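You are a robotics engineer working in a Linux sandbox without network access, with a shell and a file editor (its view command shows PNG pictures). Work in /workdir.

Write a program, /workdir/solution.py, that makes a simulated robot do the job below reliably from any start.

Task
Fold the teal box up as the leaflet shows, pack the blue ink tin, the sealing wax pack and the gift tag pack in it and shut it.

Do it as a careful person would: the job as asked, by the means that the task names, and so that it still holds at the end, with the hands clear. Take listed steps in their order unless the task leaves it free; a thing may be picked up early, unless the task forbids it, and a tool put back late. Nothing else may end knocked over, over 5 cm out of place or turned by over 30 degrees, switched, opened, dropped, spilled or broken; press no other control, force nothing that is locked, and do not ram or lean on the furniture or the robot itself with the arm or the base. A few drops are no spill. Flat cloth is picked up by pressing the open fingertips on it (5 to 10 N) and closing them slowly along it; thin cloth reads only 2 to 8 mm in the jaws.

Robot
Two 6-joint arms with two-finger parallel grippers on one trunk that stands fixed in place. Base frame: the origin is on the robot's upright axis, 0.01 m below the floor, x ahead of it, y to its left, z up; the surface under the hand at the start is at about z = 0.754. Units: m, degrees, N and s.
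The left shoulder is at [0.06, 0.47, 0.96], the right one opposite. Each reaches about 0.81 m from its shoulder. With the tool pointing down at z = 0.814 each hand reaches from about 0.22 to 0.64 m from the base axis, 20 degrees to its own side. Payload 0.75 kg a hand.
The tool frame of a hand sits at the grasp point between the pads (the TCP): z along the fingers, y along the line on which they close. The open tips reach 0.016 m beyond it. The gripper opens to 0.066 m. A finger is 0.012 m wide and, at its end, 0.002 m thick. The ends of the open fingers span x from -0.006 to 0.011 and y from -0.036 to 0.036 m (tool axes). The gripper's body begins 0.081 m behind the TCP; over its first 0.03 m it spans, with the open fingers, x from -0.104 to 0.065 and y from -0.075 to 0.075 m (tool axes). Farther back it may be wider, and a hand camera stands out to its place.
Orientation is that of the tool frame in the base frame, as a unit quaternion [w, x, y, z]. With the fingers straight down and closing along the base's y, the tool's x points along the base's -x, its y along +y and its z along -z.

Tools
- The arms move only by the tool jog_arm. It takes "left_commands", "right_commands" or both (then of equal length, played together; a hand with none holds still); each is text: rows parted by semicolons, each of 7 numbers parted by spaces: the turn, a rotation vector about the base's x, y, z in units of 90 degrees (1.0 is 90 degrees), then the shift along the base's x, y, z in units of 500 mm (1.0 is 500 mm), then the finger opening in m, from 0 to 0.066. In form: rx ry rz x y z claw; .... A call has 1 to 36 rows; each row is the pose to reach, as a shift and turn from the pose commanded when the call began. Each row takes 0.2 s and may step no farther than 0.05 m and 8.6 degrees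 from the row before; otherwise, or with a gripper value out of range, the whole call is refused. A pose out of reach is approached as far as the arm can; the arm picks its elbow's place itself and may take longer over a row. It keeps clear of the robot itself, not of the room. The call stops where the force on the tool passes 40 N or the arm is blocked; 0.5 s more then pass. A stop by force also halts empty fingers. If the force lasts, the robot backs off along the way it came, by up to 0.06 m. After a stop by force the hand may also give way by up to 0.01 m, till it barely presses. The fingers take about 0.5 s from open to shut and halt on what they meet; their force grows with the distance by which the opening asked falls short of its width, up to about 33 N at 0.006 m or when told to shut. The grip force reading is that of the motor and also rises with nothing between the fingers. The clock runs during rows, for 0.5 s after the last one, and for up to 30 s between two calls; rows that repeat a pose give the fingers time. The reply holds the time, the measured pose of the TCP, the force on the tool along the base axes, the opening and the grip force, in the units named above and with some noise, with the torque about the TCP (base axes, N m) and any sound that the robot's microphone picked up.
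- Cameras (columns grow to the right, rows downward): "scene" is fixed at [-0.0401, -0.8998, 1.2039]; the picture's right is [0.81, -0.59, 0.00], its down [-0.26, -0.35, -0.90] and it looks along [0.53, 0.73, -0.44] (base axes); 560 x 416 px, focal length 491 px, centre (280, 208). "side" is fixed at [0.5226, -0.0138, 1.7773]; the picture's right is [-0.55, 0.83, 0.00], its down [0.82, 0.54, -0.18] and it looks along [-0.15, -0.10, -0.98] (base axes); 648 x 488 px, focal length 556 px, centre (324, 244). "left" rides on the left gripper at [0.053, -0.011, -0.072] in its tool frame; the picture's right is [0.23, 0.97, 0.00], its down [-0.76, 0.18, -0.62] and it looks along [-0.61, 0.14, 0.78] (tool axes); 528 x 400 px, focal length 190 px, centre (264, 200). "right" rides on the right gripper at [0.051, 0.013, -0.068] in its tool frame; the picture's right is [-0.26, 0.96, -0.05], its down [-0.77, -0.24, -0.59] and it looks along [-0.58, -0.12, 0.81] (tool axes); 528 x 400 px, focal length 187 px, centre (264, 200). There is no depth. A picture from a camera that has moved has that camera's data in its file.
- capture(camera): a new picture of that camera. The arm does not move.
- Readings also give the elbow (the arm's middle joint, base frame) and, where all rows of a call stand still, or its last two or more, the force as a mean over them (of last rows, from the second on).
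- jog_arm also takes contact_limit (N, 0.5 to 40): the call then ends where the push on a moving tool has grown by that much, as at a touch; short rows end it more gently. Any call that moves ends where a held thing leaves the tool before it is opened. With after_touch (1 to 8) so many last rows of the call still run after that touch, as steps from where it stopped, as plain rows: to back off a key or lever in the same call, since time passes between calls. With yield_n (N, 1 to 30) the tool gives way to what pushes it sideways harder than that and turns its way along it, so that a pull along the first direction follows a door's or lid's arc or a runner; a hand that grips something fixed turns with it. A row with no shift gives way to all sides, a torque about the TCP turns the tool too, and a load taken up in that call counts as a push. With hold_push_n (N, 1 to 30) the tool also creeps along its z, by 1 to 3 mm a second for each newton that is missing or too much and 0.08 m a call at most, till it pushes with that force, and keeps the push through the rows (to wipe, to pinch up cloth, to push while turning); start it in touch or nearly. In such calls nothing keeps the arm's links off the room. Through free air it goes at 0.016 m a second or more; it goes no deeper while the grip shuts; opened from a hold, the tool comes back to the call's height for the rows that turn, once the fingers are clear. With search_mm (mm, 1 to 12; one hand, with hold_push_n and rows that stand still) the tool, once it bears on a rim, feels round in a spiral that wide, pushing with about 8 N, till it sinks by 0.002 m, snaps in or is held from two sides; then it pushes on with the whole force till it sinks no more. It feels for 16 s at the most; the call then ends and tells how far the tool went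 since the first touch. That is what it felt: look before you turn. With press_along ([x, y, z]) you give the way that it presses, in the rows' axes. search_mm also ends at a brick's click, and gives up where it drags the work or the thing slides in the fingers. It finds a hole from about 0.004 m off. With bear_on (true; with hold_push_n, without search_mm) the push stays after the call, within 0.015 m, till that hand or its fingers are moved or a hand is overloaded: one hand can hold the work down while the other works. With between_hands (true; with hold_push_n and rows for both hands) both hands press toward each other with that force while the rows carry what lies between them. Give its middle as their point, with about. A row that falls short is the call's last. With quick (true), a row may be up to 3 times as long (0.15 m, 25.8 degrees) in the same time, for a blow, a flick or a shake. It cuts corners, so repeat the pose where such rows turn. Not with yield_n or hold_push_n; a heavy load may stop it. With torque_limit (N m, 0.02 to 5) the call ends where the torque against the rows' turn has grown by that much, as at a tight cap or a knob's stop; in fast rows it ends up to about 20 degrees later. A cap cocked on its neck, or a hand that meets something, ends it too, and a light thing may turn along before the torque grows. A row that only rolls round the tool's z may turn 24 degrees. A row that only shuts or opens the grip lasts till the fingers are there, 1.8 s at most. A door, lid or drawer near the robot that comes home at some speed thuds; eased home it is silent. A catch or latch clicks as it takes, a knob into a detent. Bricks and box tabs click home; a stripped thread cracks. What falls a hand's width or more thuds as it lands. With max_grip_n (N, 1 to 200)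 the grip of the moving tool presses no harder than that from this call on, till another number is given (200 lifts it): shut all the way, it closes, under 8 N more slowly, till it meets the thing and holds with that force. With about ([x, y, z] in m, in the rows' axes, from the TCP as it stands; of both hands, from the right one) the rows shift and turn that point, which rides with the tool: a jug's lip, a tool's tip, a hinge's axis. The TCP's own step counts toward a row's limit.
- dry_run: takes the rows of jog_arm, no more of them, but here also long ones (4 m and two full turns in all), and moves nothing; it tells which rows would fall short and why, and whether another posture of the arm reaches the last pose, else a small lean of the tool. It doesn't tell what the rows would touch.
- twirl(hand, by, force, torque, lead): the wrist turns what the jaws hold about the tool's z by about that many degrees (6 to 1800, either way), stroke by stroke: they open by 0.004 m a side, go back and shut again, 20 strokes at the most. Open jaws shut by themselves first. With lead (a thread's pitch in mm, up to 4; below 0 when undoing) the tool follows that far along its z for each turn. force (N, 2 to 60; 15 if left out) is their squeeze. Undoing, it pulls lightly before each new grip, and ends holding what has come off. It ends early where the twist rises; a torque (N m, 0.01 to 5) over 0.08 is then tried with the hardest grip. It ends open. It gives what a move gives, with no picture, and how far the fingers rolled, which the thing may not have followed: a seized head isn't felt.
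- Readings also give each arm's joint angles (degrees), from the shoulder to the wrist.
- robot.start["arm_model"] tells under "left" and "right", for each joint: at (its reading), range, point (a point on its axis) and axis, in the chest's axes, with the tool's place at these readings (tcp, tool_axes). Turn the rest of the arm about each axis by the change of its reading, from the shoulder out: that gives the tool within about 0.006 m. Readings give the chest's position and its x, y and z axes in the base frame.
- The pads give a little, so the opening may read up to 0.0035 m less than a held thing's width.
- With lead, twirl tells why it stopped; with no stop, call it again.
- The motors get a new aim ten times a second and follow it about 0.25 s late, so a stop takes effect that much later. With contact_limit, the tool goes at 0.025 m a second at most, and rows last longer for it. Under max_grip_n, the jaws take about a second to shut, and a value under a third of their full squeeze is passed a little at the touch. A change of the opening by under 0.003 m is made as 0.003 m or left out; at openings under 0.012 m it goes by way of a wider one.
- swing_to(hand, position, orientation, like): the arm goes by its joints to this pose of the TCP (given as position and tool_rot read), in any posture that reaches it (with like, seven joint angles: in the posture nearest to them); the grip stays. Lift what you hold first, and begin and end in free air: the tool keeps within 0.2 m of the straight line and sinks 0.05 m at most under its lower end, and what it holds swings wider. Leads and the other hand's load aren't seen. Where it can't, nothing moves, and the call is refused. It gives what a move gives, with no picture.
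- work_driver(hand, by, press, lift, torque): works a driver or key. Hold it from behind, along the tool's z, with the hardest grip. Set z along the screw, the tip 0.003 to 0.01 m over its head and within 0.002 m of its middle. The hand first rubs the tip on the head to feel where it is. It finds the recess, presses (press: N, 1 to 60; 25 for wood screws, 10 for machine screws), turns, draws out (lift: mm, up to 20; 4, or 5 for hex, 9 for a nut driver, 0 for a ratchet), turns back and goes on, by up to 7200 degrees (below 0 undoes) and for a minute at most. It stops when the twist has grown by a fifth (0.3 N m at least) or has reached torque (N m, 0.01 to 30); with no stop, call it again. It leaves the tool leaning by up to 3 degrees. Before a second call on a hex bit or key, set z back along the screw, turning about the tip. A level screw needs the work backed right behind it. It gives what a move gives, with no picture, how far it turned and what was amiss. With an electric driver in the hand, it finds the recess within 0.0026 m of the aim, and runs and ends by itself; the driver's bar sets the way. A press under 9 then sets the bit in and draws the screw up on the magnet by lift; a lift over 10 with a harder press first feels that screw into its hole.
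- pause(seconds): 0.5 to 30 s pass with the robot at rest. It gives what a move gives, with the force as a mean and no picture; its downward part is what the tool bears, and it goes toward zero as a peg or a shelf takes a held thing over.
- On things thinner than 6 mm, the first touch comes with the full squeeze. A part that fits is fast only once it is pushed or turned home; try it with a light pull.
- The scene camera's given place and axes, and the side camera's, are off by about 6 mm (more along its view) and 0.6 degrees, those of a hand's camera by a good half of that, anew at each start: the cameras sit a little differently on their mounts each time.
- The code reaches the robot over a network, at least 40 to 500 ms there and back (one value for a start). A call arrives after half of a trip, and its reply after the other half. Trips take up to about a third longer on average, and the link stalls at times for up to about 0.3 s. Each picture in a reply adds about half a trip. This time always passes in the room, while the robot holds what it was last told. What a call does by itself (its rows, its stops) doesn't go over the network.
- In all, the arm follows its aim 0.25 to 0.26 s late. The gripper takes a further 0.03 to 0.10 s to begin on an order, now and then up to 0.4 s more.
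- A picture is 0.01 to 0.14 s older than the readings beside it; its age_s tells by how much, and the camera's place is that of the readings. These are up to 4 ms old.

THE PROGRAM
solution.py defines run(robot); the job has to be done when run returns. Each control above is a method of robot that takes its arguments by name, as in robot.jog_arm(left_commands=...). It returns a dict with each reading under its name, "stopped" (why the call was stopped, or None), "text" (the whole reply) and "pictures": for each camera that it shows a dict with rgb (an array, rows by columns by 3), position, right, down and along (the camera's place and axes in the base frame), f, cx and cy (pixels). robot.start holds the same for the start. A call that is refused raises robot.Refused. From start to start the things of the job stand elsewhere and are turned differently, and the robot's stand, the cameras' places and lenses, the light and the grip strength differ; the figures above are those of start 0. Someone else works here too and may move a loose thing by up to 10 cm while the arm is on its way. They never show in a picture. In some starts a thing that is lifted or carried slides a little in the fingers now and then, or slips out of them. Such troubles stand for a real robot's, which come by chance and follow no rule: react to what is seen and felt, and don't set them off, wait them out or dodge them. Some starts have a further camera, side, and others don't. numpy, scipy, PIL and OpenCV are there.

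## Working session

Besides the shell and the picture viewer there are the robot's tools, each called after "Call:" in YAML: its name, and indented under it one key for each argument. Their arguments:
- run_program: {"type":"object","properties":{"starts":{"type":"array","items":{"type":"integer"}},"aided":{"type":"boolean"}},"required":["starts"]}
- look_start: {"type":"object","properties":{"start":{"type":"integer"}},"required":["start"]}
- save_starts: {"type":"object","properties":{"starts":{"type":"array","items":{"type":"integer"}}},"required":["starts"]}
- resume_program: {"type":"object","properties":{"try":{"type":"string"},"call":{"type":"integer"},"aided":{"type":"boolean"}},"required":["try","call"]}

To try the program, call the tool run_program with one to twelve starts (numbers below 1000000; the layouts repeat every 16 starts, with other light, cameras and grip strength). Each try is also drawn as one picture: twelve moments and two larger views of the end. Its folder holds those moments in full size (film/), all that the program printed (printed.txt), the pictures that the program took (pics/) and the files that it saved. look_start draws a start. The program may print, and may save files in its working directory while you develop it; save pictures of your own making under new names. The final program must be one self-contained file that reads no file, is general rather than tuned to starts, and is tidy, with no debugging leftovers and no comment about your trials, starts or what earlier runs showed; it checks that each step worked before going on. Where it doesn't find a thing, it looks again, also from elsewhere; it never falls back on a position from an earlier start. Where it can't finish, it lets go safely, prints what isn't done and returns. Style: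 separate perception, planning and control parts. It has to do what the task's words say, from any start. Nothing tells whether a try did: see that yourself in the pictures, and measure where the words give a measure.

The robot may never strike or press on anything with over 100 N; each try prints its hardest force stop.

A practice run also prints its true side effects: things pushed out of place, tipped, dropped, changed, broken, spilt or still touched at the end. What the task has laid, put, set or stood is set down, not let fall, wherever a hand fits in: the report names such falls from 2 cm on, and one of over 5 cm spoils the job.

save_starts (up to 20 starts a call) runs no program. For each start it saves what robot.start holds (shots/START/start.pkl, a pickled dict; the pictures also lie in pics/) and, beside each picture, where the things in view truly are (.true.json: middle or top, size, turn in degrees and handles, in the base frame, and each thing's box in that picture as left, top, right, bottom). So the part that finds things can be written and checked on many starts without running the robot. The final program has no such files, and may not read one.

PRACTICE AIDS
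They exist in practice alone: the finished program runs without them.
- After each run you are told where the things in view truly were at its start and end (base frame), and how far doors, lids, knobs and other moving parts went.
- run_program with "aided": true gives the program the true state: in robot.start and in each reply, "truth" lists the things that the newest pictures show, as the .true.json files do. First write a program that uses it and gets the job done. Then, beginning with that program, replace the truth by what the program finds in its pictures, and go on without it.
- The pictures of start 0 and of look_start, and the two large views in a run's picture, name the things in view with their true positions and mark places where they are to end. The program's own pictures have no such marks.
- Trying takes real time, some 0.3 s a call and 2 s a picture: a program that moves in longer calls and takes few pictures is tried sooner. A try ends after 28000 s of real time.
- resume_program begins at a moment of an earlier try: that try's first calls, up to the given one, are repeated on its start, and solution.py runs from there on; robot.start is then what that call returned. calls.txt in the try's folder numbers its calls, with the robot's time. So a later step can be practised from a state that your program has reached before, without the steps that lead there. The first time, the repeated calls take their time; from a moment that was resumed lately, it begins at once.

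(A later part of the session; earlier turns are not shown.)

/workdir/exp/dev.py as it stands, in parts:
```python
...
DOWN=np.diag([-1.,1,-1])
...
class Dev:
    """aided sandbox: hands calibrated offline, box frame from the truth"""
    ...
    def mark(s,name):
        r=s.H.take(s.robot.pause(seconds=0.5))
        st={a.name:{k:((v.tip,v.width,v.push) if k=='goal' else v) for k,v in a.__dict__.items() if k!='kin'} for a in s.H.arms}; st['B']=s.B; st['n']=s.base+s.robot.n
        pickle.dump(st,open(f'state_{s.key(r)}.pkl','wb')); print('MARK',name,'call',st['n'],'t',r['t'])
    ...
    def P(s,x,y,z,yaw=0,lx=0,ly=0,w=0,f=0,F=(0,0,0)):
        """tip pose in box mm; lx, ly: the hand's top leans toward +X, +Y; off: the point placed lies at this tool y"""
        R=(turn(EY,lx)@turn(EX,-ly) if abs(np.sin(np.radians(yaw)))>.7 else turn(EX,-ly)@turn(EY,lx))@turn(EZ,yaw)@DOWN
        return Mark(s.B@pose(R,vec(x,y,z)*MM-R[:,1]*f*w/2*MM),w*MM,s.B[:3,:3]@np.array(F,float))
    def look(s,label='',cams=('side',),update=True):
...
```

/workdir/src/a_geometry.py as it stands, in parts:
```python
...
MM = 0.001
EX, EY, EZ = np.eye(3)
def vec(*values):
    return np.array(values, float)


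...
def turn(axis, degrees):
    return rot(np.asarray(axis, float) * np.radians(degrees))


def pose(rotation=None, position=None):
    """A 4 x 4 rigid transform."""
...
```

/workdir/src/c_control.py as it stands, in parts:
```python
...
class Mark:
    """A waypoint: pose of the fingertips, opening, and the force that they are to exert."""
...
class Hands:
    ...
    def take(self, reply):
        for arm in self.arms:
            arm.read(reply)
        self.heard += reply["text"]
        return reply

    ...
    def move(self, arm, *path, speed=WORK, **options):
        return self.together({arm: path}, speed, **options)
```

Call:
run_program:
  starts: [1]
  aided: true

```text
start 1: the program ran to its end; ended at 38 s after 41 calls; force stops 0; side effects: none; picture: runs/015_start1/film.png
truly, at the start (base frame, m): teal box middle [0.333, -0.059, 0.753], turned -173.0 degrees; blue ink tin middle [0.344, 0.212, 0.765], turned 32.0 degrees; teal box inside top [0.333, -0.061, 0.755], turned -173.0 degrees; sealing wax pack middle [0.328, 0.29, 0.766], turned -6.0 degrees; gift tag pack middle [0.337, 0.364, 0.764], turned 171.0 degrees; teal box front wall middle [0.32, 0.048, 0.753], turned to -0.0 degrees (shut 90.0, open 0.0); teal box wall top middle [0.317, 0.078, 0.753], turned to -0.0 degrees (shut 90.0, open 0.0); teal box left front ear middle [0.44, 0.062, 0.753], turned to -0.0 degrees (shut 90.0, open 0.0); teal box inner wall middle [0.313, 0.107, 0.753], turned to -0.0 degrees (shut 90.0, open 0.0); teal box left side middle [0.453, -0.045, 0.753], turned to 0.0 degrees (shut 90.0, open 0.0); teal box right front ear middle [0.201, 0.033, 0.753], turned to -0.0 degrees (shut 90.0, open 0.0); teal box right side middle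 [0.213, -0.073, 0.753], turned to 0.0 degrees (shut 90.0, open 0.0); teal box back wall middle [0.346, -0.167, 0.753], turned to -0.0 degrees (shut 90.0, open 0.0); teal box left back ear middle [0.465, -0.152, 0.753], turned to 0.0 degrees (shut 90.0, open 0.0); teal box right back ear middle [0.226, -0.18, 0.753], turned to 0.0 degrees (shut 90.0, open 0.0); picking tray middle [0.342, 0.292, 0.758], turned -7.0 degrees
truly, at the end (base frame, m): teal box middle [0.335, -0.06, 0.753], turned -173.0 degrees; blue ink tin middle [0.344, 0.212, 0.765], turned 32.0 degrees; teal box inside top [0.335, -0.062, 0.755], turned -173.0 degrees; sealing wax pack middle [0.328, 0.29, 0.766], turned -6.0 degrees; gift tag pack middle [0.337, 0.364, 0.764], turned 171.0 degrees; teal box left side middle [0.455, -0.045, 0.753], turned to -0.0 degrees (shut 90.0, open 0.0); teal box left back ear middle [0.468, -0.152, 0.754], turned to 0.5 degrees (shut 90.0, open 0.0); teal box left front ear middle [0.441, 0.061, 0.753], turned to 0.3 degrees (shut 90.0, open 0.0); teal box back wall middle [0.348, -0.167, 0.753], turned to -0.0 degrees (shut 90.0, open 0.0); teal box front wall middle [0.322, 0.047, 0.753], turned to 0.0 degrees (shut 90.0, open 0.0); teal box wall top middle [0.318, 0.077, 0.753], turned to 0.0 degrees (shut 90.0, open 0.0); teal box inner wall middle [0.315, 0.106, 0.753], turned to 0.0 degrees (shut 90.0, open 0.0); teal box right side middle [0.215, -0.075, 0.753], turned to -0.0 degrees (shut 90.0, open 0.0); teal box left lid wing middle [0.47, -0.26, 0.753], turned to 0.3 degrees (shut 90.0, open 0.0); box leaflet middle [0.666, -0.045, 0.884], turned -73.0 degrees; teal box lid middle [0.36, -0.27, 0.753], turned to 0.0 degrees (shut 90.0, open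 0.0)
truly, parts that move: teal box front wall turns from 90 (shut) to 0 (open) degrees: -0 at the start, -0 to 0.1 on the way, 0 at the end; teal box wall top turns from 90 (shut) to 0 (open) degrees: -0 at the start, -0 to -0 on the way, 0 at the end; teal box left front ear turns from 90 (shut) to 0 (open) degrees: -0 at the start, -0 to 0.3 on the way, 0.3 at the end; teal box inner wall turns from 90 (shut) to 0 (open) degrees: -0 at the start, -0 to -0 on the way, 0 at the end; teal box left side turns from 90 (shut) to 0 (open) degrees: 0 at the start, 0 to 10.9 on the way, -0 at the end; teal box right front ear turns from 90 (shut) to 0 (open) degrees: -0 at the start, -0 to -0 on the way, -0 at the end; teal box right side turns from 90 (shut) to 0 (open) degrees: 0 at the start, 0 to 0 on the way, -0 at the end; teal box back wall turns from 90 (shut) to 0 (open) degrees: -0 at the start, -0 to -0 on the way, -0 at the end
MARK over call 5 t 7.7
8 down  | box 0 0 0.0 tilt 0 | r [115.    0.    2.9] e[-1.   0.  -0.5] w65.9 g0.0 F[ 1.  1. 19.]
11 pinch  | box -0 -1 -0.2 tilt 0 | r [114.6  -0.7   3.1] e[ 0.6 -0.7 -0.4] w63.0 g6.1 F[9. 5. 8.]
14 tilt-2 LS=4.9 | box -1 -1 -0.6 tilt 0 | r [114.1  -1.8   5.1] e[ 0.2 -1.8 -0.7] w61.7 g7.6 F[9. 4. 9.]
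17 tilt-7 LS=10.9 | box -1 -1 -0.6 tilt 0 | r [113.8  -1.6   7.9] e[ 0.1 -1.6 -0.6] w61.4 g6.5 F[6. 4. 9.]
20 tilt-14  | box -1 -1 -0.5 tilt 0 | r [111.   -1.9  11. ] e[-2.1 -1.9 -1.1] w56.2 g0.1 F[ 3.  2. 12.]
23 tilt-22  | box -1 -1 -0.5 tilt 0 | r [109.5  -2.1  14.7] e[-2.2 -2.1 -1.7] w55.8 g0.1 F[6. 3. 9.]
26 tilt-30  | box -1 -1 -0.5 tilt 0 | r [107.5  -2.   18.6] e[-2.4 -2.  -1.6] w55.6 g0.0 F[ 4.  3. 11.]
29 tilt-40  | box -1 -1 -0.5 tilt 0 | r [104.5  -1.8  23.1] e[-2.3 -1.8 -1.6] w55.4 g0.1 F[1. 1. 8.]
32 tilt-50  | box -1 -1 -0.6 tilt 0 | r [100.6  -1.6  26. ] e[-2.3 -1.6 -2.5] w54.7 g0.0 F[-4. -4. 21.]
35 open  | box -1 -1 -0.5 tilt 0 | r [103.4  -1.3  29.6] e[-0.8 -1.3 -0.3] w64.3 g0.0 F[-2. -3. 11.]
38 off LFE=0.3 LBE=0.5 LW=0.3 | box 2 -1 -0.0 tilt 0 | r [104.6   0.   66.4] e[0.4 0.  1.1] w65.5 g0.2 F[ 4.  3. -6.]
40 later LFE=0.3 LBE=0.5 LW=0.3 | box 2 -1 -0.0 tilt 0 | r [102.7   1.3  66.4] e[0.4 0.  1.1] w65.5 g0.2 F[ 4.  3. -6.]
MARK up call 41 t 38.4
```

```bash
cd /workdir && cat > exp/e7.py <<'E'
def run(robot):
    d=Dev(robot); H=d.H; R=d.R; L=d.L; P=d.P; d.only=[R]
    def Q(lx,z=4.7,F=24,w=66,x=83):
        m=P(x,0,z+2*np.sin(np.radians(max(-lx,0))),90,lx,-20,66 if w==66 else 62,1,(0,0,-F)); m.width=w*MM; return m
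    H.move(R,Q(3.5,F=0),Q(3.5),speed=H.SLOW); d.look('down',('right','side'),False)
    H.move(R,Q(3.5,w=53),speed=H.SLOW,max_grip_n=15); d.look('pinch',('right','side'),False)
    for lx in (-2,-7,-10,-14,-18,-22,-30,-40):
        H.move(R,Q(lx,w=53),speed=H.SLOW); a=d.look('tilt%d'%lx,('right','side'),False)
        if R.opening<0.056: break
    H.move(R,Q(lx),speed=H.SLOW); d.look('open',('right','side'),False)
    H.move(R,Q(lx,F=0),Q(lx,40,0)); d.look('off',('scene','side'),False)
    d.robot.pause(seconds=5); d.look('later')
    d.mark('up')
E
./mk e7
```

```text
(no output)
```

Call:
resume_program:
  try: "015_start1"
  call: 5
  aided: true

```text
start 1: the program ran to its end; ended at 27 s after 18 calls; force stops 0; side effects: none; picture: runs/016_start1/film.png
truly, at the start (base frame, m): teal box middle [0.333, -0.059, 0.753], turned -173.0 degrees; blue ink tin middle [0.344, 0.212, 0.765], turned 32.0 degrees; teal box inside top [0.333, -0.061, 0.755], turned -173.0 degrees; sealing wax pack middle [0.328, 0.29, 0.766], turned -6.0 degrees; gift tag pack middle [0.337, 0.364, 0.764], turned 171.0 degrees; teal box front wall middle [0.32, 0.048, 0.753], turned to -0.0 degrees (shut 90.0, open 0.0); teal box wall top middle [0.317, 0.078, 0.753], turned to -0.0 degrees (shut 90.0, open 0.0); teal box left front ear middle [0.44, 0.062, 0.753], turned to -0.0 degrees (shut 90.0, open 0.0); teal box inner wall middle [0.313, 0.107, 0.753], turned to -0.0 degrees (shut 90.0, open 0.0); teal box left side middle [0.453, -0.045, 0.753], turned to 0.0 degrees (shut 90.0, open 0.0); teal box right front ear middle [0.201, 0.033, 0.753], turned to -0.0 degrees (shut 90.0, open 0.0); teal box right side middle [0.213, -0.073, 0.753], turned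 to 0.0 degrees (shut 90.0, open 0.0); teal box back wall middle [0.346, -0.167, 0.753], turned to -0.0 degrees (shut 90.0, open 0.0); teal box left back ear middle [0.465, -0.152, 0.753], turned to 0.0 degrees (shut 90.0, open 0.0); teal box right back ear middle [0.226, -0.18, 0.753], turned to 0.0 degrees (shut 90.0, open 0.0); picking tray middle [0.342, 0.292, 0.758], turned -7.0 degrees
truly, at the end (base frame, m): teal box middle [0.328, -0.061, 0.753], turned -175.0 degrees; blue ink tin middle [0.344, 0.212, 0.765], turned 32.0 degrees; teal box inside top [0.328, -0.062, 0.755], turned -175.0 degrees; sealing wax pack middle [0.328, 0.29, 0.766], turned -6.0 degrees; gift tag pack middle [0.337, 0.364, 0.764], turned 171.0 degrees; teal box left side middle [0.448, -0.049, 0.754], turned to 0.7 degrees (shut 90.0, open 0.0); teal box left front ear middle [0.438, 0.058, 0.754], turned to 0.0 degrees (shut 90.0, open 0.0); teal box left back ear middle [0.458, -0.156, 0.754], turned to 0.0 degrees (shut 90.0, open 0.0); teal box front wall middle [0.318, 0.047, 0.753], turned to 0.1 degrees (shut 90.0, open 0.0); teal box back wall middle [0.338, -0.169, 0.753], turned to 0.0 degrees (shut 90.0, open 0.0); teal box wall top middle [0.315, 0.077, 0.753], turned to 0.0 degrees (shut 90.0, open 0.0); box leaflet middle [0.666, -0.045, 0.884], turned -73.0 degrees; teal box inner wall middle [0.312, 0.106, 0.753], turned to 0.0 degrees (shut 90.0, open 0.0); teal box left lid wing middle [0.458, -0.264, 0.753], turned to 0.0 degrees (shut 90.0, open 0.0); teal box right side middle [0.208, -0.072, 0.753], turned to 0.0 degrees (shut 90.0, open 0.0); teal box lid middle [0.348, -0.271, 0.753], turned to -0.0 degrees (shut 90.0, open 0.0)
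truly, parts that move: teal box front wall turns from 90 (shut) to 0 (open) degrees: -0 at the start, -0 to 0.1 on the way, 0.1 at the end; teal box wall top turns from 90 (shut) to 0 (open) degrees: -0 at the start, -0 to -0 on the way, 0 at the end; teal box left front ear turns from 90 (shut) to 0 (open) degrees: -0 at the start, -0 to -0 on the way, 0 at the end; teal box inner wall turns from 90 (shut) to 0 (open) degrees: -0 at the start, -0 to -0 on the way, 0 at the end; teal box left side turns from 90 (shut) to 0 (open) degrees: 0 at the start, 0 to 4.7 on the way, 0.7 at the end; teal box right front ear turns from 90 (shut) to 0 (open) degrees: -0 at the start, -0 to -0 on the way, -0 at the end; teal box right side turns from 90 (shut) to 0 (open) degrees: 0 at the start, 0 to 0 on the way, 0 at the end; teal box back wall turns from 90 (shut) to 0 (open) degrees: -0 at the start, -0 to -0 on the way, 0 at the end
8 down  | box 0 0 0.0 tilt 0 | r [116.3   0.4   2.8] e[0.4 0.4 0.1] w65.5 g0.0 F[-1.  0. 30.]
11 pinch  | box -1 -1 -0.8 tilt 0 | r [117.1  -2.2   3. ] e[ 3.1 -2.2  0.2] w56.0 g9.4 F[ 8.  4. 15.]
14 tilt-2 LS=4.7 | box -3 -1 -1.3 tilt 0 | r [116.1  -3.4   5.2] e[ 2.1 -3.4 -0.7] w54.5 g5.5 F[ 8.  6. 16.]
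17 open LS=0.7 | box -5 -1 -1.4 tilt 0 | r [119.   -3.9   5.5] e[ 3.1 -3.9 -0.5] w65.5 g0.0 F[-4. -6. 26.]
20 off LS=0.7 | box -5 -1 -1.4 tilt 0 | r [119.8  -2.2  41.8] e[ 3.8 -2.2  0.5] w66.1 g0.0 F[ 1. -1. -4.]
22 later LS=0.7 | box -5 -1 -1.4 tilt 0 | r [125.    2.1  41.8] e[ 3.9 -2.1  0.5] w66.1 g0.0 F[ 1. -1. -4.]
MARK up call 23 t 26.6
```

```bash
cd /workdir
cat > exp/e8.py <<'E'
def run(robot):
    d=Dev(robot); H=d.H; R=d.R; L=d.L; P=d.P; d.only=[R]
    def Q(y,z,F=0,a=50,w=50): return P(0,y,z+2*np.sin(np.radians(a)),0,0,-a,w,-1,(0,0,-F))
    if not d.base:
        H.move(R,Q(-342,30),speed=H.FAST)
        H.move(L,P(0,-40,30,-90,-10,25,60),speed=H.FAST)
        H.move(L,P(0,-40,5,-90,0,25,60),P(0,-40,5,-90,0,25,60,F=(0,0,-18)))
        d.mark('over')
    H.move(R,Q(-340,0),Q(-340,0,14)); d.look('down',('right','scene','side'),False)
    for y in (-333,-329,-325,-320,-312):
        H.move(R,Q(y,0,14),speed=H.SLOW); d.look('y%d'%y,('right','side'),False)
    for z in (0,10,30):
        H.move(R,Q(y+z*.1,z,0),speed=H.SLOW); d.look('z%d'%z,('right','scene','side'),False)
    d.mark('up')
E
./mk e8
```

```text
(no output)
```

Call:
run_program:
  starts: [1]
  aided: true

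```text
start 1: the program ran to its end; ended at 33 s after 38 calls; force stops 0; side effects: order box is still touched; order box flap is still touched; picture: runs/017_start1/film.png
truly, at the start (base frame, m): teal box middle [0.333, -0.059, 0.753], turned -173.0 degrees; blue ink tin middle [0.344, 0.212, 0.765], turned 32.0 degrees; teal box inside top [0.333, -0.061, 0.755], turned -173.0 degrees; sealing wax pack middle [0.328, 0.29, 0.766], turned -6.0 degrees; gift tag pack middle [0.337, 0.364, 0.764], turned 171.0 degrees; teal box front wall middle [0.32, 0.048, 0.753], turned to -0.0 degrees (shut 90.0, open 0.0); teal box wall top middle [0.317, 0.078, 0.753], turned to -0.0 degrees (shut 90.0, open 0.0); teal box left front ear middle [0.44, 0.062, 0.753], turned to -0.0 degrees (shut 90.0, open 0.0); teal box inner wall middle [0.313, 0.107, 0.753], turned to -0.0 degrees (shut 90.0, open 0.0); teal box left side middle [0.453, -0.045, 0.753], turned to 0.0 degrees (shut 90.0, open 0.0); teal box right front ear middle [0.201, 0.033, 0.753], turned to -0.0 degrees (shut 90.0, open 0.0); teal box right side middle [0.213, -0.073, 0.753], turned to 0.0 degrees (shut 90.0, open 0.0); teal box back wall middle [0.346, -0.167, 0.753], turned to -0.0 degrees (shut 90.0, open 0.0); teal box left back ear middle [0.465, -0.152, 0.753], turned to 0.0 degrees (shut 90.0, open 0.0); teal box right back ear middle [0.226, -0.18, 0.753], turned to 0.0 degrees (shut 90.0, open 0.0); picking tray middle [0.342, 0.292, 0.758], turned -7.0 degrees
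truly, at the end (base frame, m): teal box middle [0.333, -0.058, 0.753], turned -173.0 degrees; blue ink tin middle [0.344, 0.212, 0.765], turned 32.0 degrees; teal box inside top [0.333, -0.06, 0.755], turned -173.0 degrees; sealing wax pack middle [0.328, 0.29, 0.766], turned -6.0 degrees; gift tag pack middle [0.337, 0.364, 0.764], turned 171.0 degrees; teal box lid flap middle [0.369, -0.364, 0.777], turned to 5.2 degrees (shut 90.0, open 0.0); teal box back wall middle [0.346, -0.166, 0.753], turned to 0.3 degrees (shut 90.0, open 0.0); teal box lid middle [0.358, -0.267, 0.763], turned to 6.8 degrees (shut 90.0, open 0.0); teal box left side middle [0.453, -0.044, 0.753], turned to 0.0 degrees (shut 90.0, open 0.0); teal box right side middle [0.213, -0.072, 0.753], turned to 0.0 degrees (shut 90.0, open 0.0); teal box left back ear middle [0.465, -0.151, 0.753], turned to 0.0 degrees (shut 90.0, open 0.0); teal box right back ear middle [0.226, -0.179, 0.753], turned to 0.0 degrees (shut 90.0, open 0.0); teal box front wall middle [0.321, 0.049, 0.753], turned to 0.0 degrees (shut 90.0, open 0.0); teal box left lid wing middle [0.467, -0.258, 0.764], turned to 0.0 degrees (shut 90.0, open 0.0); teal box right lid wing middle [0.249, -0.283, 0.764], turned to -0.0 degrees (shut 90.0, open 0.0); teal box wall top middle [0.317, 0.079, 0.753], turned to -0.0 degrees (shut 90.0, open 0.0)
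truly, parts that move: teal box front wall turns from 90 (shut) to 0 (open) degrees: -0 at the start, -0 to -0 on the way, 0 at the end; teal box wall top turns from 90 (shut) to 0 (open) degrees: -0 at the start, -0 to -0 on the way, -0 at the end; teal box left front ear turns from 90 (shut) to 0 (open) degrees: -0 at the start, -0 to -0 on the way, -0 at the end; teal box inner wall turns from 90 (shut) to 0 (open) degrees: -0 at the start, -0 to -0 on the way, -0 at the end; teal box left side turns from 90 (shut) to 0 (open) degrees: 0 at the start, 0 to 0 on the way, 0 at the end; teal box right front ear turns from 90 (shut) to 0 (open) degrees: -0 at the start, -0 to -0 on the way, -0 at the end; teal box right side turns from 90 (shut) to 0 (open) degrees: 0 at the start, 0 to 0 on the way, 0 at the end; teal box back wall turns from 90 (shut) to 0 (open) degrees: -0 at the start, -0 to 0.3 on the way, 0.3 at the end
MARK over call 6 t 13.1
10 down  | box 0 0 0.0 tilt 0 | r [  -2.8 -325.2   19.9] e[-2.8 -1.2 -0.7] w49.1 g0.0 F[-4. -2. 20.]
13 y-333  | box 0 0 0.0 tilt 0 | r [  -2.7 -324.8   20.2] e[-2.7 -7.9 -0.5] w49.9 g0.0 F[-1. -5. 11.]
16 y-329  | box 0 0 0.0 tilt 0 | r [  -2.8 -324.6   20.2] e[ -2.8 -11.7  -0.5] w50.0 g0.1 F[ -4. -10.  13.]
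19 y-325  | box 0 0 0.0 tilt 0 | r [  -2.5 -324.3   20.3] e[ -2.5 -15.4  -0.4] w50.0 g0.1 F[ -5. -13.  14.]
22 y-320  | box 0 0 0.0 tilt 0 | r [   0.4 -320.8   20.3] e[  0.4 -16.8  -0.4] w50.4 g0.0 F[ -2. -10.  13.]
25 y-312  | box 0 0 0.0 tilt 0 | r [   4.  -315.5   20.6] e[  4.  -19.6  -0.1] w50.6 g0.0 F[  1. -13.  11.]
29 z0  | box 0 0 -0.2 tilt 0 | r [   7.  -314.8   21.4] e[  7.  -18.9   0.7] w50.2 g3.9 F[ -1. -12.  -2.]
33 z10 LID=1.6 FL=3.1 | box 0 1 -0.3 tilt 0 | r [   7.1 -314.6   29.3] e[  7.1 -19.7  -1.4] w50.2 g4.5 F[  3. -14.  -4.]
37 z30 BW=0.3 LID=6.8 FL=5.2 | box 0 1 -0.2 tilt 0 | r [   7.1 -312.6   50.4] e[  7.1 -19.7  -0.3] w50.0 g3.2 F[  3. -13.  -3.]
MARK up call 38 t 32.8
```

```bash
cd /workdir && cat > exp/e9.py <<'E'
def run(robot):
    d=Dev(robot); H=d.H; R=d.R; L=d.L; P=d.P; d.only=[R]
    def Q(y,z,F=0,a=50,w=50): return P(0,y,z+2*np.sin(np.radians(a)),0,0,-a,w,-1,(0,0,-F))
    for y,z,a in ((-309,45,45),(-306,60,40),(-300,75,35),(-293,90,30),(-283,105,25),(-271,120,20),(-256,135,10),(-238,150,0)):
        H.move(R,Q(y,z,0,a),speed=H.SLOW); r=H.take(d.robot.pause(seconds=1)); R.force=np.array(r['right_mean force']); d.look('z%d'%z,('scene',),False)
    d.mark('up')
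    for y,z,a in ((-262,135,10),(-283,120,20),(-300,105,25),(-315,90,30),(-330,75,35),(-345,60,40),(-360,45,45)):
        H.move(R,Q(y,z,0,a),speed=H.SLOW); r=H.take(d.robot.pause(seconds=1)); R.force=np.array(r['right_mean force']); d.look('z%d'%z,('scene',),False)
    d.robot.pause(seconds=10); d.look('later',('scene',))
    d.mark('free')
E
./mk e9
```

```text
(no output)
```

Call:
resume_program:
  try: "017_start1"
  call: 38
  aided: true

```text
start 1: the program ran to its end; ended at 102 s after 49 calls; force stops 0; side effects: order box is still touched; picture: runs/018_start1/film.png
truly, at the start (base frame, m): teal box middle [0.333, -0.059, 0.753], turned -173.0 degrees; blue ink tin middle [0.344, 0.212, 0.765], turned 32.0 degrees; teal box inside top [0.333, -0.061, 0.755], turned -173.0 degrees; sealing wax pack middle [0.328, 0.29, 0.766], turned -6.0 degrees; gift tag pack middle [0.337, 0.364, 0.764], turned 171.0 degrees; teal box front wall middle [0.32, 0.048, 0.753], turned to -0.0 degrees (shut 90.0, open 0.0); teal box wall top middle [0.317, 0.078, 0.753], turned to -0.0 degrees (shut 90.0, open 0.0); teal box left front ear middle [0.44, 0.062, 0.753], turned to -0.0 degrees (shut 90.0, open 0.0); teal box inner wall middle [0.313, 0.107, 0.753], turned to -0.0 degrees (shut 90.0, open 0.0); teal box left side middle [0.453, -0.045, 0.753], turned to 0.0 degrees (shut 90.0, open 0.0); teal box right front ear middle [0.201, 0.033, 0.753], turned to -0.0 degrees (shut 90.0, open 0.0); teal box right side middle [0.213, -0.073, 0.753], turned to 0.0 degrees (shut 90.0, open 0.0); teal box back wall middle [0.346, -0.167, 0.753], turned to -0.0 degrees (shut 90.0, open 0.0); teal box left back ear middle [0.465, -0.152,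 0.753], turned to 0.0 degrees (shut 90.0, open 0.0); teal box right back ear middle [0.226, -0.18, 0.753], turned to 0.0 degrees (shut 90.0, open 0.0); picking tray middle [0.342, 0.292, 0.758], turned -7.0 degrees
truly, at the end (base frame, m): teal box middle [0.334, -0.058, 0.753], turned -173.0 degrees; blue ink tin middle [0.344, 0.212, 0.765], turned 32.0 degrees; teal box inside top [0.334, -0.06, 0.755], turned -173.0 degrees; sealing wax pack middle [0.328, 0.29, 0.766], turned -6.0 degrees; gift tag pack middle [0.337, 0.364, 0.764], turned 171.0 degrees; teal box lid flap middle [0.368, -0.358, 0.803], turned to 14.2 degrees (shut 90.0, open 0.0); teal box back wall middle [0.346, -0.165, 0.753], turned to 0.0 degrees (shut 90.0, open 0.0); teal box left side middle [0.453, -0.044, 0.753], turned to 0.0 degrees (shut 90.0, open 0.0); teal box right side middle [0.214, -0.072, 0.753], turned to 0.0 degrees (shut 90.0, open 0.0); teal box left back ear middle [0.466, -0.151, 0.753], turned to 0.0 degrees (shut 90.0, open 0.0); teal box right back ear middle [0.226, -0.178, 0.753], turned to 0.0 degrees (shut 90.0, open 0.0); teal box front wall middle [0.321, 0.05, 0.753], turned to 0.0 degrees (shut 90.0, open 0.0); teal box lid middle [0.357, -0.265, 0.773], turned to 14.8 degrees (shut 90.0, open 0.0); teal box wall top middle [0.318, 0.079, 0.753], turned to -0.0 degrees (shut 90.0, open 0.0); teal box left lid wing middle [0.467, -0.256, 0.774], turned to -0.0 degrees (shut 90.0, open 0.0); teal box left front ear middle [0.441, 0.063, 0.753], turned to 0.0 degrees (shut 90.0, open 0.0)
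truly, parts that move: teal box front wall turns from 90 (shut) to 0 (open) degrees: -0 at the start, -0 to -0 on the way, 0 at the end; teal box wall top turns from 90 (shut) to 0 (open) degrees: -0 at the start, -0 to -0 on the way, -0 at the end; teal box left front ear turns from 90 (shut) to 0 (open) degrees: -0 at the start, -0 to -0 on the way, 0 at the end; teal box inner wall turns from 90 (shut) to 0 (open) degrees: -0 at the start, -0 to -0 on the way, -0 at the end; teal box left side turns from 90 (shut) to 0 (open) degrees: 0 at the start, 0 to 0 on the way, 0 at the end; teal box right front ear turns from 90 (shut) to 0 (open) degrees: -0 at the start, -0 to -0 on the way, -0 at the end; teal box right side turns from 90 (shut) to 0 (open) degrees: 0 at the start, 0 to 0 on the way, 0 at the end; teal box back wall turns from 90 (shut) to 0 (open) degrees: -0 at the start, -0 to 4.4 on the way, 0 at the end
41 z45 BW=2.5 LID=8.7 FL=5.4 | box 0 1 -0.2 tilt 0 | r [   6.9 -308.4   65.4] e[  6.9 -17.1   1.3] w49.9 g2.3 F[  4. -11.  -2.]
44 z60 BW=3.7 LID=11.4 FL=5.9 | box 0 1 -0.4 tilt 0 | r [   6.1 -303.    78. ] e[  6.1 -16.1   0.7] w49.9 g2.8 F[  4. -10.  -1.]
47 z75 BW=4.4 LID=14.8 FL=8.4 | box 0 1 -0.6 tilt 0 | r [   6.1 -296.2   91.5] e[  6.1 -16.6   1. ] w49.9 g2.9 F[ -2. -10.  -1.]
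50 z90 BW=1.6 LID=23.4 FL=8.7 | box 1 1 -0.4 tilt 0 | r [   6.4 -287.   105.8] e[  6.4 -15.6   2.3] w49.9 g2.7 F[  1. -10.   0.]
53 z105 LID=30.3 FL=8.7 | box 1 1 -0.4 tilt 0 | r [   6.6 -276.6  118. ] e[  6.6 -16.3   1.6] w49.9 g3.4 F[ -1. -10.   1.]
56 z120 LID=35.9 FL=9.6 | box 1 1 -0.4 tilt 0 | r [   6.9 -264.2  132.3] e[  6.9 -16.7   3. ] w50.0 g3.8 F[ -1. -10.   3.]
59 z135 LID=40.7 FL=13.4 | box 1 1 -0.3 tilt 0 | r [   7.2 -249.7  142. ] e[  7.2 -18.3   2.3] w50.2 g4.3 F[ -5. -12.   8.]
62 z150 LID=45.2 FL=33.3 | box 1 1 -0.3 tilt 0 | r [   6.9 -223.7  153.9] e[  6.9 -10.7   3.9] w49.7 g1.9 F[-2. -7.  4.]
MARK up call 63 t 62.6
66 z135 LID=14.8 FL=14.2 | box 1 1 -0.3 tilt 0 | r [   0.  -236.7  139.2] e[ 0.   0.6 -0.5] w49.0 g0.1 F[ 6.  3. -1.]
69 z120 LID=14.8 FL=14.2 | box 1 1 -0.3 tilt 0 | r [  -0.1 -259.4  129. ] e[-0.1  0.1 -0.2] w49.0 g0.1 F[1. 1. 2.]
72 z105 LID=14.8 FL=14.2 | box 1 1 -0.3 tilt 0 | r [  -0.  -277.7  117.2] e[-0.  -0.4  0.8] w49.0 g0.1 F[1. 1. 2.]
75 z90 LID=14.8 FL=14.2 | box 1 1 -0.3 tilt 0 | r [  -1.1 -293.1  103.6] e[-1.1  0.2  0.1] w49.0 g0.0 F[0. 1. 1.]
78 z75 LID=14.8 FL=14.2 | box 1 1 -0.3 tilt 0 | r [  -0.4 -307.8   89.9] e[-0.4  1.7 -0.6] w49.0 g0.0 F[-1.  1.  2.]
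81 z60 LID=14.8 FL=14.2 | box 1 1 -0.2 tilt 0 | r [   0.1 -325.1   77.7] e[0.1 0.8 0.4] w49.0 g0.1 F[-4.  2.  2.]
84 z45 LID=14.8 FL=14.2 | box 1 1 -0.2 tilt 0 | r [   0.  -341.7   63.9] e[ 0.   0.6 -0.2] w49.0 g0.1 F[-3.  2.  2.]
86 later LID=14.8 FL=14.2 | box 1 1 -0.2 tilt 0 | r [   0.2 -342.6   63.9] e[ 0.   0.6 -0.2] w49.0 g0.1 F[-3.  2.  2.]
MARK free call 87 t 102.1
```

```bash
cd /workdir
cat > exp/e7.py <<'E'
def run(robot):
    d=Dev(robot); H=d.H; R=d.R; L=d.L; P=d.P; d.only=[R]
    def Q(lx,z=4.7,F=15,w=66,x=83,fx=0):
        m=P(x,0,z+2*np.sin(np.radians(max(-lx,0))),90,lx,-20,66 if w==66 else 62,1,(fx,0,-F)); m.width=w*MM; return m
    for G,F,t,drag in ((8,15,2.8,0),(8,20,2.8,6),(11,22,2.6,0),(12,22,2.6,8),(16,26,2.6,8)):
        print('TRY',G,F,t,drag)
        H.move(R,Q(t,8,0),Q(t,F=0),Q(t,F=F),speed=H.SLOW)
        H.move(R,Q(t,F=F,w=54),speed=H.SLOW,max_grip_n=G); d.look('pinch',('right','side'),False)
        for lx in (-8,-13,-18,-25,-45):
            H.move(R,Q(lx,F=F,w=54,x=83-drag*min(-lx/25,1.5)),speed=H.SLOW); a=d.look('tilt%d'%lx,('side',),False)
            if a['LS']<3: break
        x=83-drag*min(-lx/25,1.5)
        H.move(R,Q(lx,F=3,x=x),Q(lx,F=0,x=x),Q(lx,40,0,x=x)); a=d.look('off',('scene','side'))
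        if a['LS']>10: break
    d.mark('up')
E
./mk e7
```

```text
(no output)
```

Call:
resume_program:
  try: "015_start1"
  call: 5
  aided: true

```text
start 1: the program ran to its end; ended at 74 s after 58 calls; force stops 0; side effects: none; picture: runs/019_start1/film.png
truly, at the start (base frame, m): teal box middle [0.333, -0.059, 0.753], turned -173.0 degrees; blue ink tin middle [0.344, 0.212, 0.765], turned 32.0 degrees; teal box inside top [0.333, -0.061, 0.755], turned -173.0 degrees; sealing wax pack middle [0.328, 0.29, 0.766], turned -6.0 degrees; gift tag pack middle [0.337, 0.364, 0.764], turned 171.0 degrees; teal box front wall middle [0.32, 0.048, 0.753], turned to -0.0 degrees (shut 90.0, open 0.0); teal box wall top middle [0.317, 0.078, 0.753], turned to -0.0 degrees (shut 90.0, open 0.0); teal box left front ear middle [0.44, 0.062, 0.753], turned to -0.0 degrees (shut 90.0, open 0.0); teal box inner wall middle [0.313, 0.107, 0.753], turned to -0.0 degrees (shut 90.0, open 0.0); teal box left side middle [0.453, -0.045, 0.753], turned to 0.0 degrees (shut 90.0, open 0.0); teal box right front ear middle [0.201, 0.033, 0.753], turned to -0.0 degrees (shut 90.0, open 0.0); teal box right side middle [0.213, -0.073, 0.753], turned to 0.0 degrees (shut 90.0, open 0.0); teal box back wall middle [0.346, -0.167, 0.753], turned to -0.0 degrees (shut 90.0, open 0.0); teal box left back ear middle [0.465, -0.152, 0.753], turned to 0.0 degrees (shut 90.0, open 0.0); teal box right back ear middle [0.226, -0.18, 0.753], turned to 0.0 degrees (shut 90.0, open 0.0); picking tray middle [0.342, 0.292, 0.758], turned -7.0 degrees
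truly, at the end (base frame, m): teal box middle [0.302, -0.072, 0.753], turned -178.0 degrees; blue ink tin middle [0.344, 0.212, 0.765], turned 32.0 degrees; teal box inside top [0.302, -0.074, 0.755], turned -178.0 degrees; sealing wax pack middle [0.328, 0.29, 0.766], turned -6.0 degrees; gift tag pack middle [0.337, 0.364, 0.764], turned 171.0 degrees; teal box left side middle [0.423, -0.068, 0.754], turned to 1.8 degrees (shut 90.0, open 0.0); teal box left front ear middle [0.419, 0.039, 0.754], turned to 0.0 degrees (shut 90.0, open 0.0); teal box left back ear middle [0.426, -0.176, 0.754], turned to 0.0 degrees (shut 90.0, open 0.0); teal box front wall middle [0.299, 0.036, 0.753], turned to 0.1 degrees (shut 90.0, open 0.0); teal box back wall middle [0.306, -0.18, 0.753], turned to 0.0 degrees (shut 90.0, open 0.0); teal box wall top middle [0.298, 0.066, 0.753], turned to 0.0 degrees (shut 90.0, open 0.0); teal box inner wall middle [0.297, 0.095, 0.753], turned to -0.0 degrees (shut 90.0, open 0.0); teal box left lid wing middle [0.42, -0.283, 0.753], turned to 0.0 degrees (shut 90.0, open 0.0); box leaflet middle [0.666, -0.045, 0.884], turned -73.0 degrees; teal box right side middle [0.182, -0.076, 0.753], turned to 0.0 degrees (shut 90.0, open 0.0); teal box lid middle [0.31, -0.283, 0.753], turned to -0.0 degrees (shut 90.0, open 0.0)
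truly, parts that move: teal box front wall turns from 90 (shut) to 0 (open) degrees: -0 at the start, -0 to 0.2 on the way, 0.1 at the end; teal box wall top turns from 90 (shut) to 0 (open) degrees: -0 at the start, -0 to -0 on the way, 0 at the end; teal box left front ear turns from 90 (shut) to 0 (open) degrees: -0 at the start, -0 to -0 on the way, 0 at the end; teal box inner wall turns from 90 (shut) to 0 (open) degrees: -0 at the start, -0 to -0 on the way, -0 at the end; teal box left side turns from 90 (shut) to 0 (open) degrees: 0 at the start, 0 to 17 on the way, 1.8 at the end; teal box right front ear turns from 90 (shut) to 0 (open) degrees: -0 at the start, -0 to -0 on the way, -0 at the end; teal box right side turns from 90 (shut) to 0 (open) degrees: 0 at the start, 0 to 0 on the way, 0 at the end; teal box back wall turns from 90 (shut) to 0 (open) degrees: -0 at the start, -0 to -0 on the way, 0 at the end
TRY 8 15 2.8 0
9 pinch  | box -3 -2 -0.6 tilt 0 | r [114.3  -3.1   2.9] e[ 0.3 -3.1 -0.3] w58.7 g5.3 F[5. 2. 8.]
11 tilt-8 LS=10.6 | box -3 -2 -0.6 tilt 0 | r [114.2  -3.1   8.2] e[ 0.5 -3.1 -1. ] w57.2 g5.0 F[7. 4. 9.]
13 tilt-13  | box -3 -2 -0.6 tilt 0 | r [111.8  -3.2  10.1] e[-1.4 -3.2 -2. ] w53.1 g0.2 F[6. 3. 9.]
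16 off  | box -6 -2 -0.2 tilt 0 | r [122.8   0.9  49.5] e[ 2.  -1.8  1.6] w65.9 g0.0 F[ 0.  1. -3.]
TRY 8 20 2.8 6
20 pinch  | box -2 -2 -0.6 tilt 0 | r [114.4  -1.6   3. ] e[ 0.4 -1.6 -0.2] w61.2 g6.2 F[ 7.  3. 15.]
22 tilt-8 LS=11.5 | box -3 -2 -1.1 tilt 0 | r [112.5  -2.9   8.3] e[ 0.7 -2.9 -1. ] w60.1 g8.1 F[ 7.  5. 12.]
24 tilt-13  | box -3 -2 -1.1 tilt 0 | r [108.8  -3.2  10.2] e[-1.3 -3.2 -2. ] w53.3 g0.1 F[ 5.  3. 14.]
27 off  | box -5 -2 -1.0 tilt 0 | r [119.    3.2  48.5] e[ 2.  -0.7  0.6] w65.7 g0.0 F[ 1.  1. -4.]
TRY 11 22 2.6 0
31 pinch  | box -0 -0 -0.4 tilt 0 | r [115.9   0.    2.8] e[ 2.   0.  -0.5] w61.9 g6.9 F[ 8.  3. 18.]
33 tilt-8 LS=11.9 | box -2 -1 -1.0 tilt 0 | r [113.6  -2.2   8.7] e[-0.1 -2.2 -0.6] w59.9 g10.0 F[ 9.  5. 14.]
35 tilt-13  | box -2 -1 -1.0 tilt 0 | r [112.7  -2.7  10.9] e[-0.5 -2.7 -1.2] w59.8 g9.1 F[ 7.  5. 14.]
38 off  | box -3 -1 -1.0 tilt 0 | r [120.6   2.7  48.7] e[ 2.  -0.4  0.8] w66.1 g0.1 F[ 1. -0. -4.]
TRY 12 22 2.6 8
42 pinch  | box -1 -1 -0.2 tilt 0 | r [115.5  -0.3   3. ] e[ 1.5 -0.3 -0.3] w61.9 g9.9 F[ 6.  5. 13.]
44 tilt-8 LS=11.8 | box -3 -2 -1.0 tilt 0 | r [112.3  -2.9   8.3] e[ 1.2 -2.9 -1. ] w59.6 g10.1 F[ 9.  5. 14.]
46 tilt-13 LS=0.5 | box -5 -2 -1.1 tilt 0 | r [109.2  -4.3  10.8] e[ 0.2 -4.3 -1.4] w54.2 g0.0 F[ 3.  2. 15.]
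49 off LS=0.5 | box -8 -3 -1.2 tilt 0 | r [121.8   3.6  48.8] e[ 3.2 -1.4  1. ] w66.1 g0.0 F[ 0.  1. -4.]
TRY 16 26 2.6 8
53 pinch LS=0.9 | box -2 -1 -0.5 tilt 0 | r [115.   -1.2   3.4] e[ 1.  -1.2  0.1] w58.1 g11.1 F[ 7.  4. 15.]
55 tilt-8 LS=11.7 | box -4 -1 -1.4 tilt 0 | r [112.9  -3.1   8.3] e[ 1.8 -3.1 -1. ] w56.5 g8.6 F[ 8.  6. 17.]
57 tilt-13 LS=17.0 | box -5 -1 -1.5 tilt 0 | r [111.5  -3.8  10.7] e[ 2.4 -3.8 -1.4] w56.3 g8.2 F[ 9.  6. 17.]
59 tilt-18 LS=1.8 | box -7 -2 -1.7 tilt 0 | r [108.6  -4.9  12.4] e[ 1.8 -4.9 -2.5] w52.7 g0.0 F[ 8.  5. 18.]
62 off LS=1.8 | box -10 -2 -1.8 tilt 0 | r [123.1   3.7  50.6] e[ 4.6 -2.4 -0.2] w65.9 g0.1 F[ 1. -1. -4.]
MARK up call 63 t 73.7
```

```bash
cd /workdir && cat > exp/e7.py <<'E'
def run(robot):
    d=Dev(robot); H=d.H; R=d.R; L=d.L; P=d.P; d.only=[R]
    def Q(lx,z=3,F=15,w=66,x=83.5,fx=0):
        r=turn(EY,lx)@turn(EZ,dyaw)@turn(EX,-ly)@turn(EZ,90)@DOWN
        p=vec(x,-40,z+5*abs(np.sin(np.radians(ly)))+2*np.sin(np.radians(max(-lx,0))))-r[:,1]*(33 if w==66 else 31)
        return Mark(d.B@pose(r,p*MM),w*MM,(0,0,-F))
    for G,F,t,ly,dyaw,seq in ((9,20,2.6,0,0,(-8,-13,-18,-25,-45)),(9,20,2.8,-10,8,(-8,-13,-18,-25,-45)),(9,20,2.8,-10,-8,(-8,-13,-18,-25,-45)),(9,20,2.8,-20,0,(-45,))):
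        print('TRY',G,F,t,ly,dyaw)
        H.move(R,Q(t,8,0),Q(t,F=0),Q(t,F=F),speed=H.SLOW)
        H.move(R,Q(t,F=F,w=54),speed=H.SLOW,max_grip_n=G); d.look('pinch',('right','side'),False)
        for lx in seq:
            H.move(R,Q(lx,F=F,w=54),speed=(0.01,7)); print(d.robot.truth['left side']['now'],end=' '); a=d.look('tilt%d'%lx,('right','side',),False)
            if a['LS']<3: break
        H.move(R,Q(lx,F=3),Q(lx,F=0),Q(lx,40,0)); a=d.look('off',('scene','side'))
        if a['LS']>10: break
    d.mark('up')
E
./mk e7
```

```text
(no output)
```

Call:
resume_program:
  try: "015_start1"
  call: 5
  aided: true

```text
start 1: the program ran to its end; ended at 53 s after 45 calls; force stops 0; side effects: none; picture: runs/020_start1/film.png
truly, at the start (base frame, m): teal box middle [0.333, -0.059, 0.753], turned -173.0 degrees; blue ink tin middle [0.344, 0.212, 0.765], turned 32.0 degrees; teal box inside top [0.333, -0.061, 0.755], turned -173.0 degrees; sealing wax pack middle [0.328, 0.29, 0.766], turned -6.0 degrees; gift tag pack middle [0.337, 0.364, 0.764], turned 171.0 degrees; teal box front wall middle [0.32, 0.048, 0.753], turned to -0.0 degrees (shut 90.0, open 0.0); teal box wall top middle [0.317, 0.078, 0.753], turned to -0.0 degrees (shut 90.0, open 0.0); teal box left front ear middle [0.44, 0.062, 0.753], turned to -0.0 degrees (shut 90.0, open 0.0); teal box inner wall middle [0.313, 0.107, 0.753], turned to -0.0 degrees (shut 90.0, open 0.0); teal box left side middle [0.453, -0.045, 0.753], turned to 0.0 degrees (shut 90.0, open 0.0); teal box right front ear middle [0.201, 0.033, 0.753], turned to -0.0 degrees (shut 90.0, open 0.0); teal box right side middle [0.213, -0.073, 0.753], turned to 0.0 degrees (shut 90.0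, open 0.0); teal box back wall middle [0.346, -0.167, 0.753], turned to -0.0 degrees (shut 90.0, open 0.0); teal box left back ear middle [0.465, -0.152, 0.753], turned to 0.0 degrees (shut 90.0, open 0.0); teal box right back ear middle [0.226, -0.18, 0.753], turned to 0.0 degrees (shut 90.0, open 0.0); picking tray middle [0.342, 0.292, 0.758], turned -7.0 degrees
truly, at the end (base frame, m): teal box middle [0.326, -0.064, 0.753], turned -174.0 degrees; blue ink tin middle [0.344, 0.212, 0.765], turned 32.0 degrees; teal box inside top [0.326, -0.066, 0.755], turned -174.0 degrees; sealing wax pack middle [0.328, 0.29, 0.766], turned -6.0 degrees; gift tag pack middle [0.337, 0.364, 0.764], turned 171.0 degrees; teal box left side middle [0.444, -0.051, 0.764], turned to 23.3 degrees (shut 90.0, open 0.0); teal box left back ear middle [0.456, -0.158, 0.764], turned to 0.0 degrees (shut 90.0, open 0.0); teal box back wall middle [0.338, -0.171, 0.753], turned to -0.0 degrees (shut 90.0, open 0.0); teal box left front ear middle [0.432, 0.056, 0.764], turned to 0.0 degrees (shut 90.0, open 0.0); teal box front wall middle [0.314, 0.044, 0.753], turned to 0.0 degrees (shut 90.0, open 0.0); teal box left lid wing middle [0.459, -0.265, 0.753], turned to 0.0 degrees (shut 90.0, open 0.0); teal box wall top middle [0.311, 0.073, 0.753], turned to -0.0 degrees (shut 90.0, open 0.0); teal box lid middle [0.35, -0.274, 0.753], turned to -0.0 degrees (shut 90.0, open 0.0); box leaflet middle [0.666, -0.045, 0.884], turned -73.0 degrees; teal box right side middle [0.206, -0.077, 0.753], turned to 0.0 degrees (shut 90.0, open 0.0); teal box inner wall middle [0.308, 0.103, 0.753], turned to -0.0 degrees (shut 90.0, open 0.0)
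truly, parts that move: teal box front wall turns from 90 (shut) to 0 (open) degrees: -0 at the start, -0 to -0 on the way, 0 at the end; teal box wall top turns from 90 (shut) to 0 (open) degrees: -0 at the start, -0 to -0 on the way, -0 at the end; teal box left front ear turns from 90 (shut) to 0 (open) degrees: -0 at the start, -0 to -0 on the way, 0 at the end; teal box inner wall turns from 90 (shut) to 0 (open) degrees: -0 at the start, -0 to -0 on the way, -0 at the end; teal box left side turns from 90 (shut) to 0 (open) degrees: 0 at the start, 0 to 52.9 on the way, 23.3 at the end; teal box right front ear turns from 90 (shut) to 0 (open) degrees: -0 at the start, -0 to -0 on the way, -0 at the end; teal box right side turns from 90 (shut) to 0 (open) degrees: 0 at the start, 0 to 0 on the way, 0 at the end; teal box back wall turns from 90 (shut) to 0 (open) degrees: -0 at the start, -0 to -0 on the way, -0 at the end
TRY 9 20 2.6 0 0
9 pinch LS=0.3 | box 0 -0 -0.1 tilt 0 | r [116.2 -41.5   1.2] e[ 1.8 -1.5 -0.4] w61.0 g7.9 F[ 8.  4. 13.]
12.0 12 tilt-8 LS=12.1 | box -0 -0 -0.6 tilt 0 | r [115.1 -41.8   6.9] e[ 0.9 -1.8 -0.6] w60.7 g5.3 F[ 8.  5. 13.]
17.9 15 tilt-13 LS=17.9 | box -0 -0 -0.6 tilt 0 | r [114.5 -41.9   9.5] e[ 0.8 -1.9 -0.9] w60.1 g8.9 F[ 7.  7. 13.]
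23.3 18 tilt-18 LS=23.4 | box -0 -0 -0.6 tilt 0 | r [113.5 -41.8  12. ] e[ 0.5 -1.8 -1.2] w59.8 g7.7 F[ 8.  5. 13.]
9.0 21 tilt-25 LS=9.0 | box -1 -1 -0.6 tilt 0 | r [109.9 -42.6  14.2] e[-1.7 -2.6 -2.8] w52.7 g0.1 F[ 4.  2. 11.]
9.0 24 tilt-45 LS=9.0 | box -1 -1 -0.5 tilt 0 | r [104.  -42.3  22.2] e[-1.4 -2.3 -4.1] w51.8 g0.1 F[ 4.  2. 14.]
27 off LS=9.0 | box -2 -1 -0.6 tilt 0 | r [109.1 -42.   62.7] e[-0.3 -4.  -2. ] w66.1 g0.0 F[ 1. -0. -4.]
TRY 9 20 2.8 -10 8
31 pinch LS=9.0 | box 1 0 -0.2 tilt 0 | r [116.3 -35.6   2.1] e[ 2.1  0.1 -0.3] w62.3 g9.0 F[10.  7. 13.]
21.1 34 tilt-8 LS=21.1 | box -1 -1 -0.5 tilt 0 | r [114.2 -37.4   7.5] e[ 0.3 -1.7 -0.9] w60.5 g8.0 F[ 4.  2. 13.]
26.6 37 tilt-13 LS=26.8 | box -1 -1 -0.5 tilt 0 | r [113.3 -37.6  10.1] e[-0.2 -1.9 -1.2] w59.9 g6.2 F[ 8.  4. 12.]
32.4 40 tilt-18 LS=32.4 | box -1 -1 -0.5 tilt 0 | r [113.  -37.7  12.6] e[ 0.3 -2.  -1.3] w58.5 g6.4 F[ 7.  6. 13.]
37.4 43 tilt-25 LS=37.4 | box -4 -3 0.0 tilt 0 | r [110.9 -39.2  15.4] e[-0.5 -3.5 -2.3] w54.9 g4.1 F[ 5.  3. 11.]
52.9 46 tilt-45 LS=52.8 | box -5 -3 -0.3 tilt 0 | r [105.3 -39.4  22.9] e[ 0.1 -3.7 -4. ] w53.8 g0.3 F[ 4.  3. 15.]
49 off LS=23.3 | box -5 -3 -0.0 tilt 0 | r [112.5 -36.2  65.5] e[ 0.8 -3.9  0.1] w66.1 g0.1 F[ 2.  2. -5.]
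MARK up call 50 t 53.1
```

```bash
cd /workdir
cat > exp/e10.py <<'E'
def run(robot):
    d=Dev(robot); H=d.H; R=d.R; L=d.L; P=d.P; d.only=[R]
    cs=lambda a:(np.cos(np.radians(a)),np.sin(np.radians(a)))
    def Q(th,x,lx,F=15,z=3,w=None):
        c,s=cs(th); E=vec(94+52.5*c+1.5*s,1.5+52.5*s-1.5*c); z+=2*np.sin(np.radians(max(-lx,0))); e=E-vec(x,z); c,s=cs(lx)
        if w is None: w=min(66,e@vec(c,-s)-0.09*(e@vec(s,c)))
        return P(x,-30,z,90,lx,0,w,1,(0,0,-F))
    lean=lambda th:np.interp(th,[20,50,90],[2,-15,-25])
    H.move(R,Q(0,83,2,0,40),Q(0,83,2,0),Q(0,83,2),max_grip_n=200); d.look('down',('right','side'),False)
    a=20
    for th,hold in ((53,0),(70,0),(90,0),(90,10)):
        seq=np.linspace(20,th,8)
        H.move(R,*[Q(t,83,lean(t)) for t in seq]); d.look('fold %d'%th,('right','side'),False)
        if hold: d.robot.pause(seconds=hold)
        H.move(R,*[Q(t,83,lean(t)) for t in seq[::-1]]); a=d.look('  back',('side',),False)['LS']
    H.move(R,Q(0,83,2,0),Q(0,83,2,0,20)); d.look('off')
    for th in (110,130,150):
        x=min(83,94+52.5*cs(a)[0]-58)
        lean=lambda t:np.interp(t,[a,th],[0,-min(45,th-75)])
        H.move(R,Q(0,x,0,0,10),Q(0,x,0,0),Q(0,x,0))
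        seq=np.linspace(a-8,th,10)
        H.move(R,*[Q(t,x,lean(t)) for t in seq]); d.look('fold %d'%th,('right','scene','side'),False)
        H.move(R,*[Q(t,x,lean(t)) for t in seq[::-1]],Q(0,x,0,0),Q(0,x,0,0,10)); a=d.look('  back',('side',))['LS']
    d.robot.pause(seconds=15); d.look('later')
    d.mark('up')
E
./mk e10
```

```text
(no output)
```

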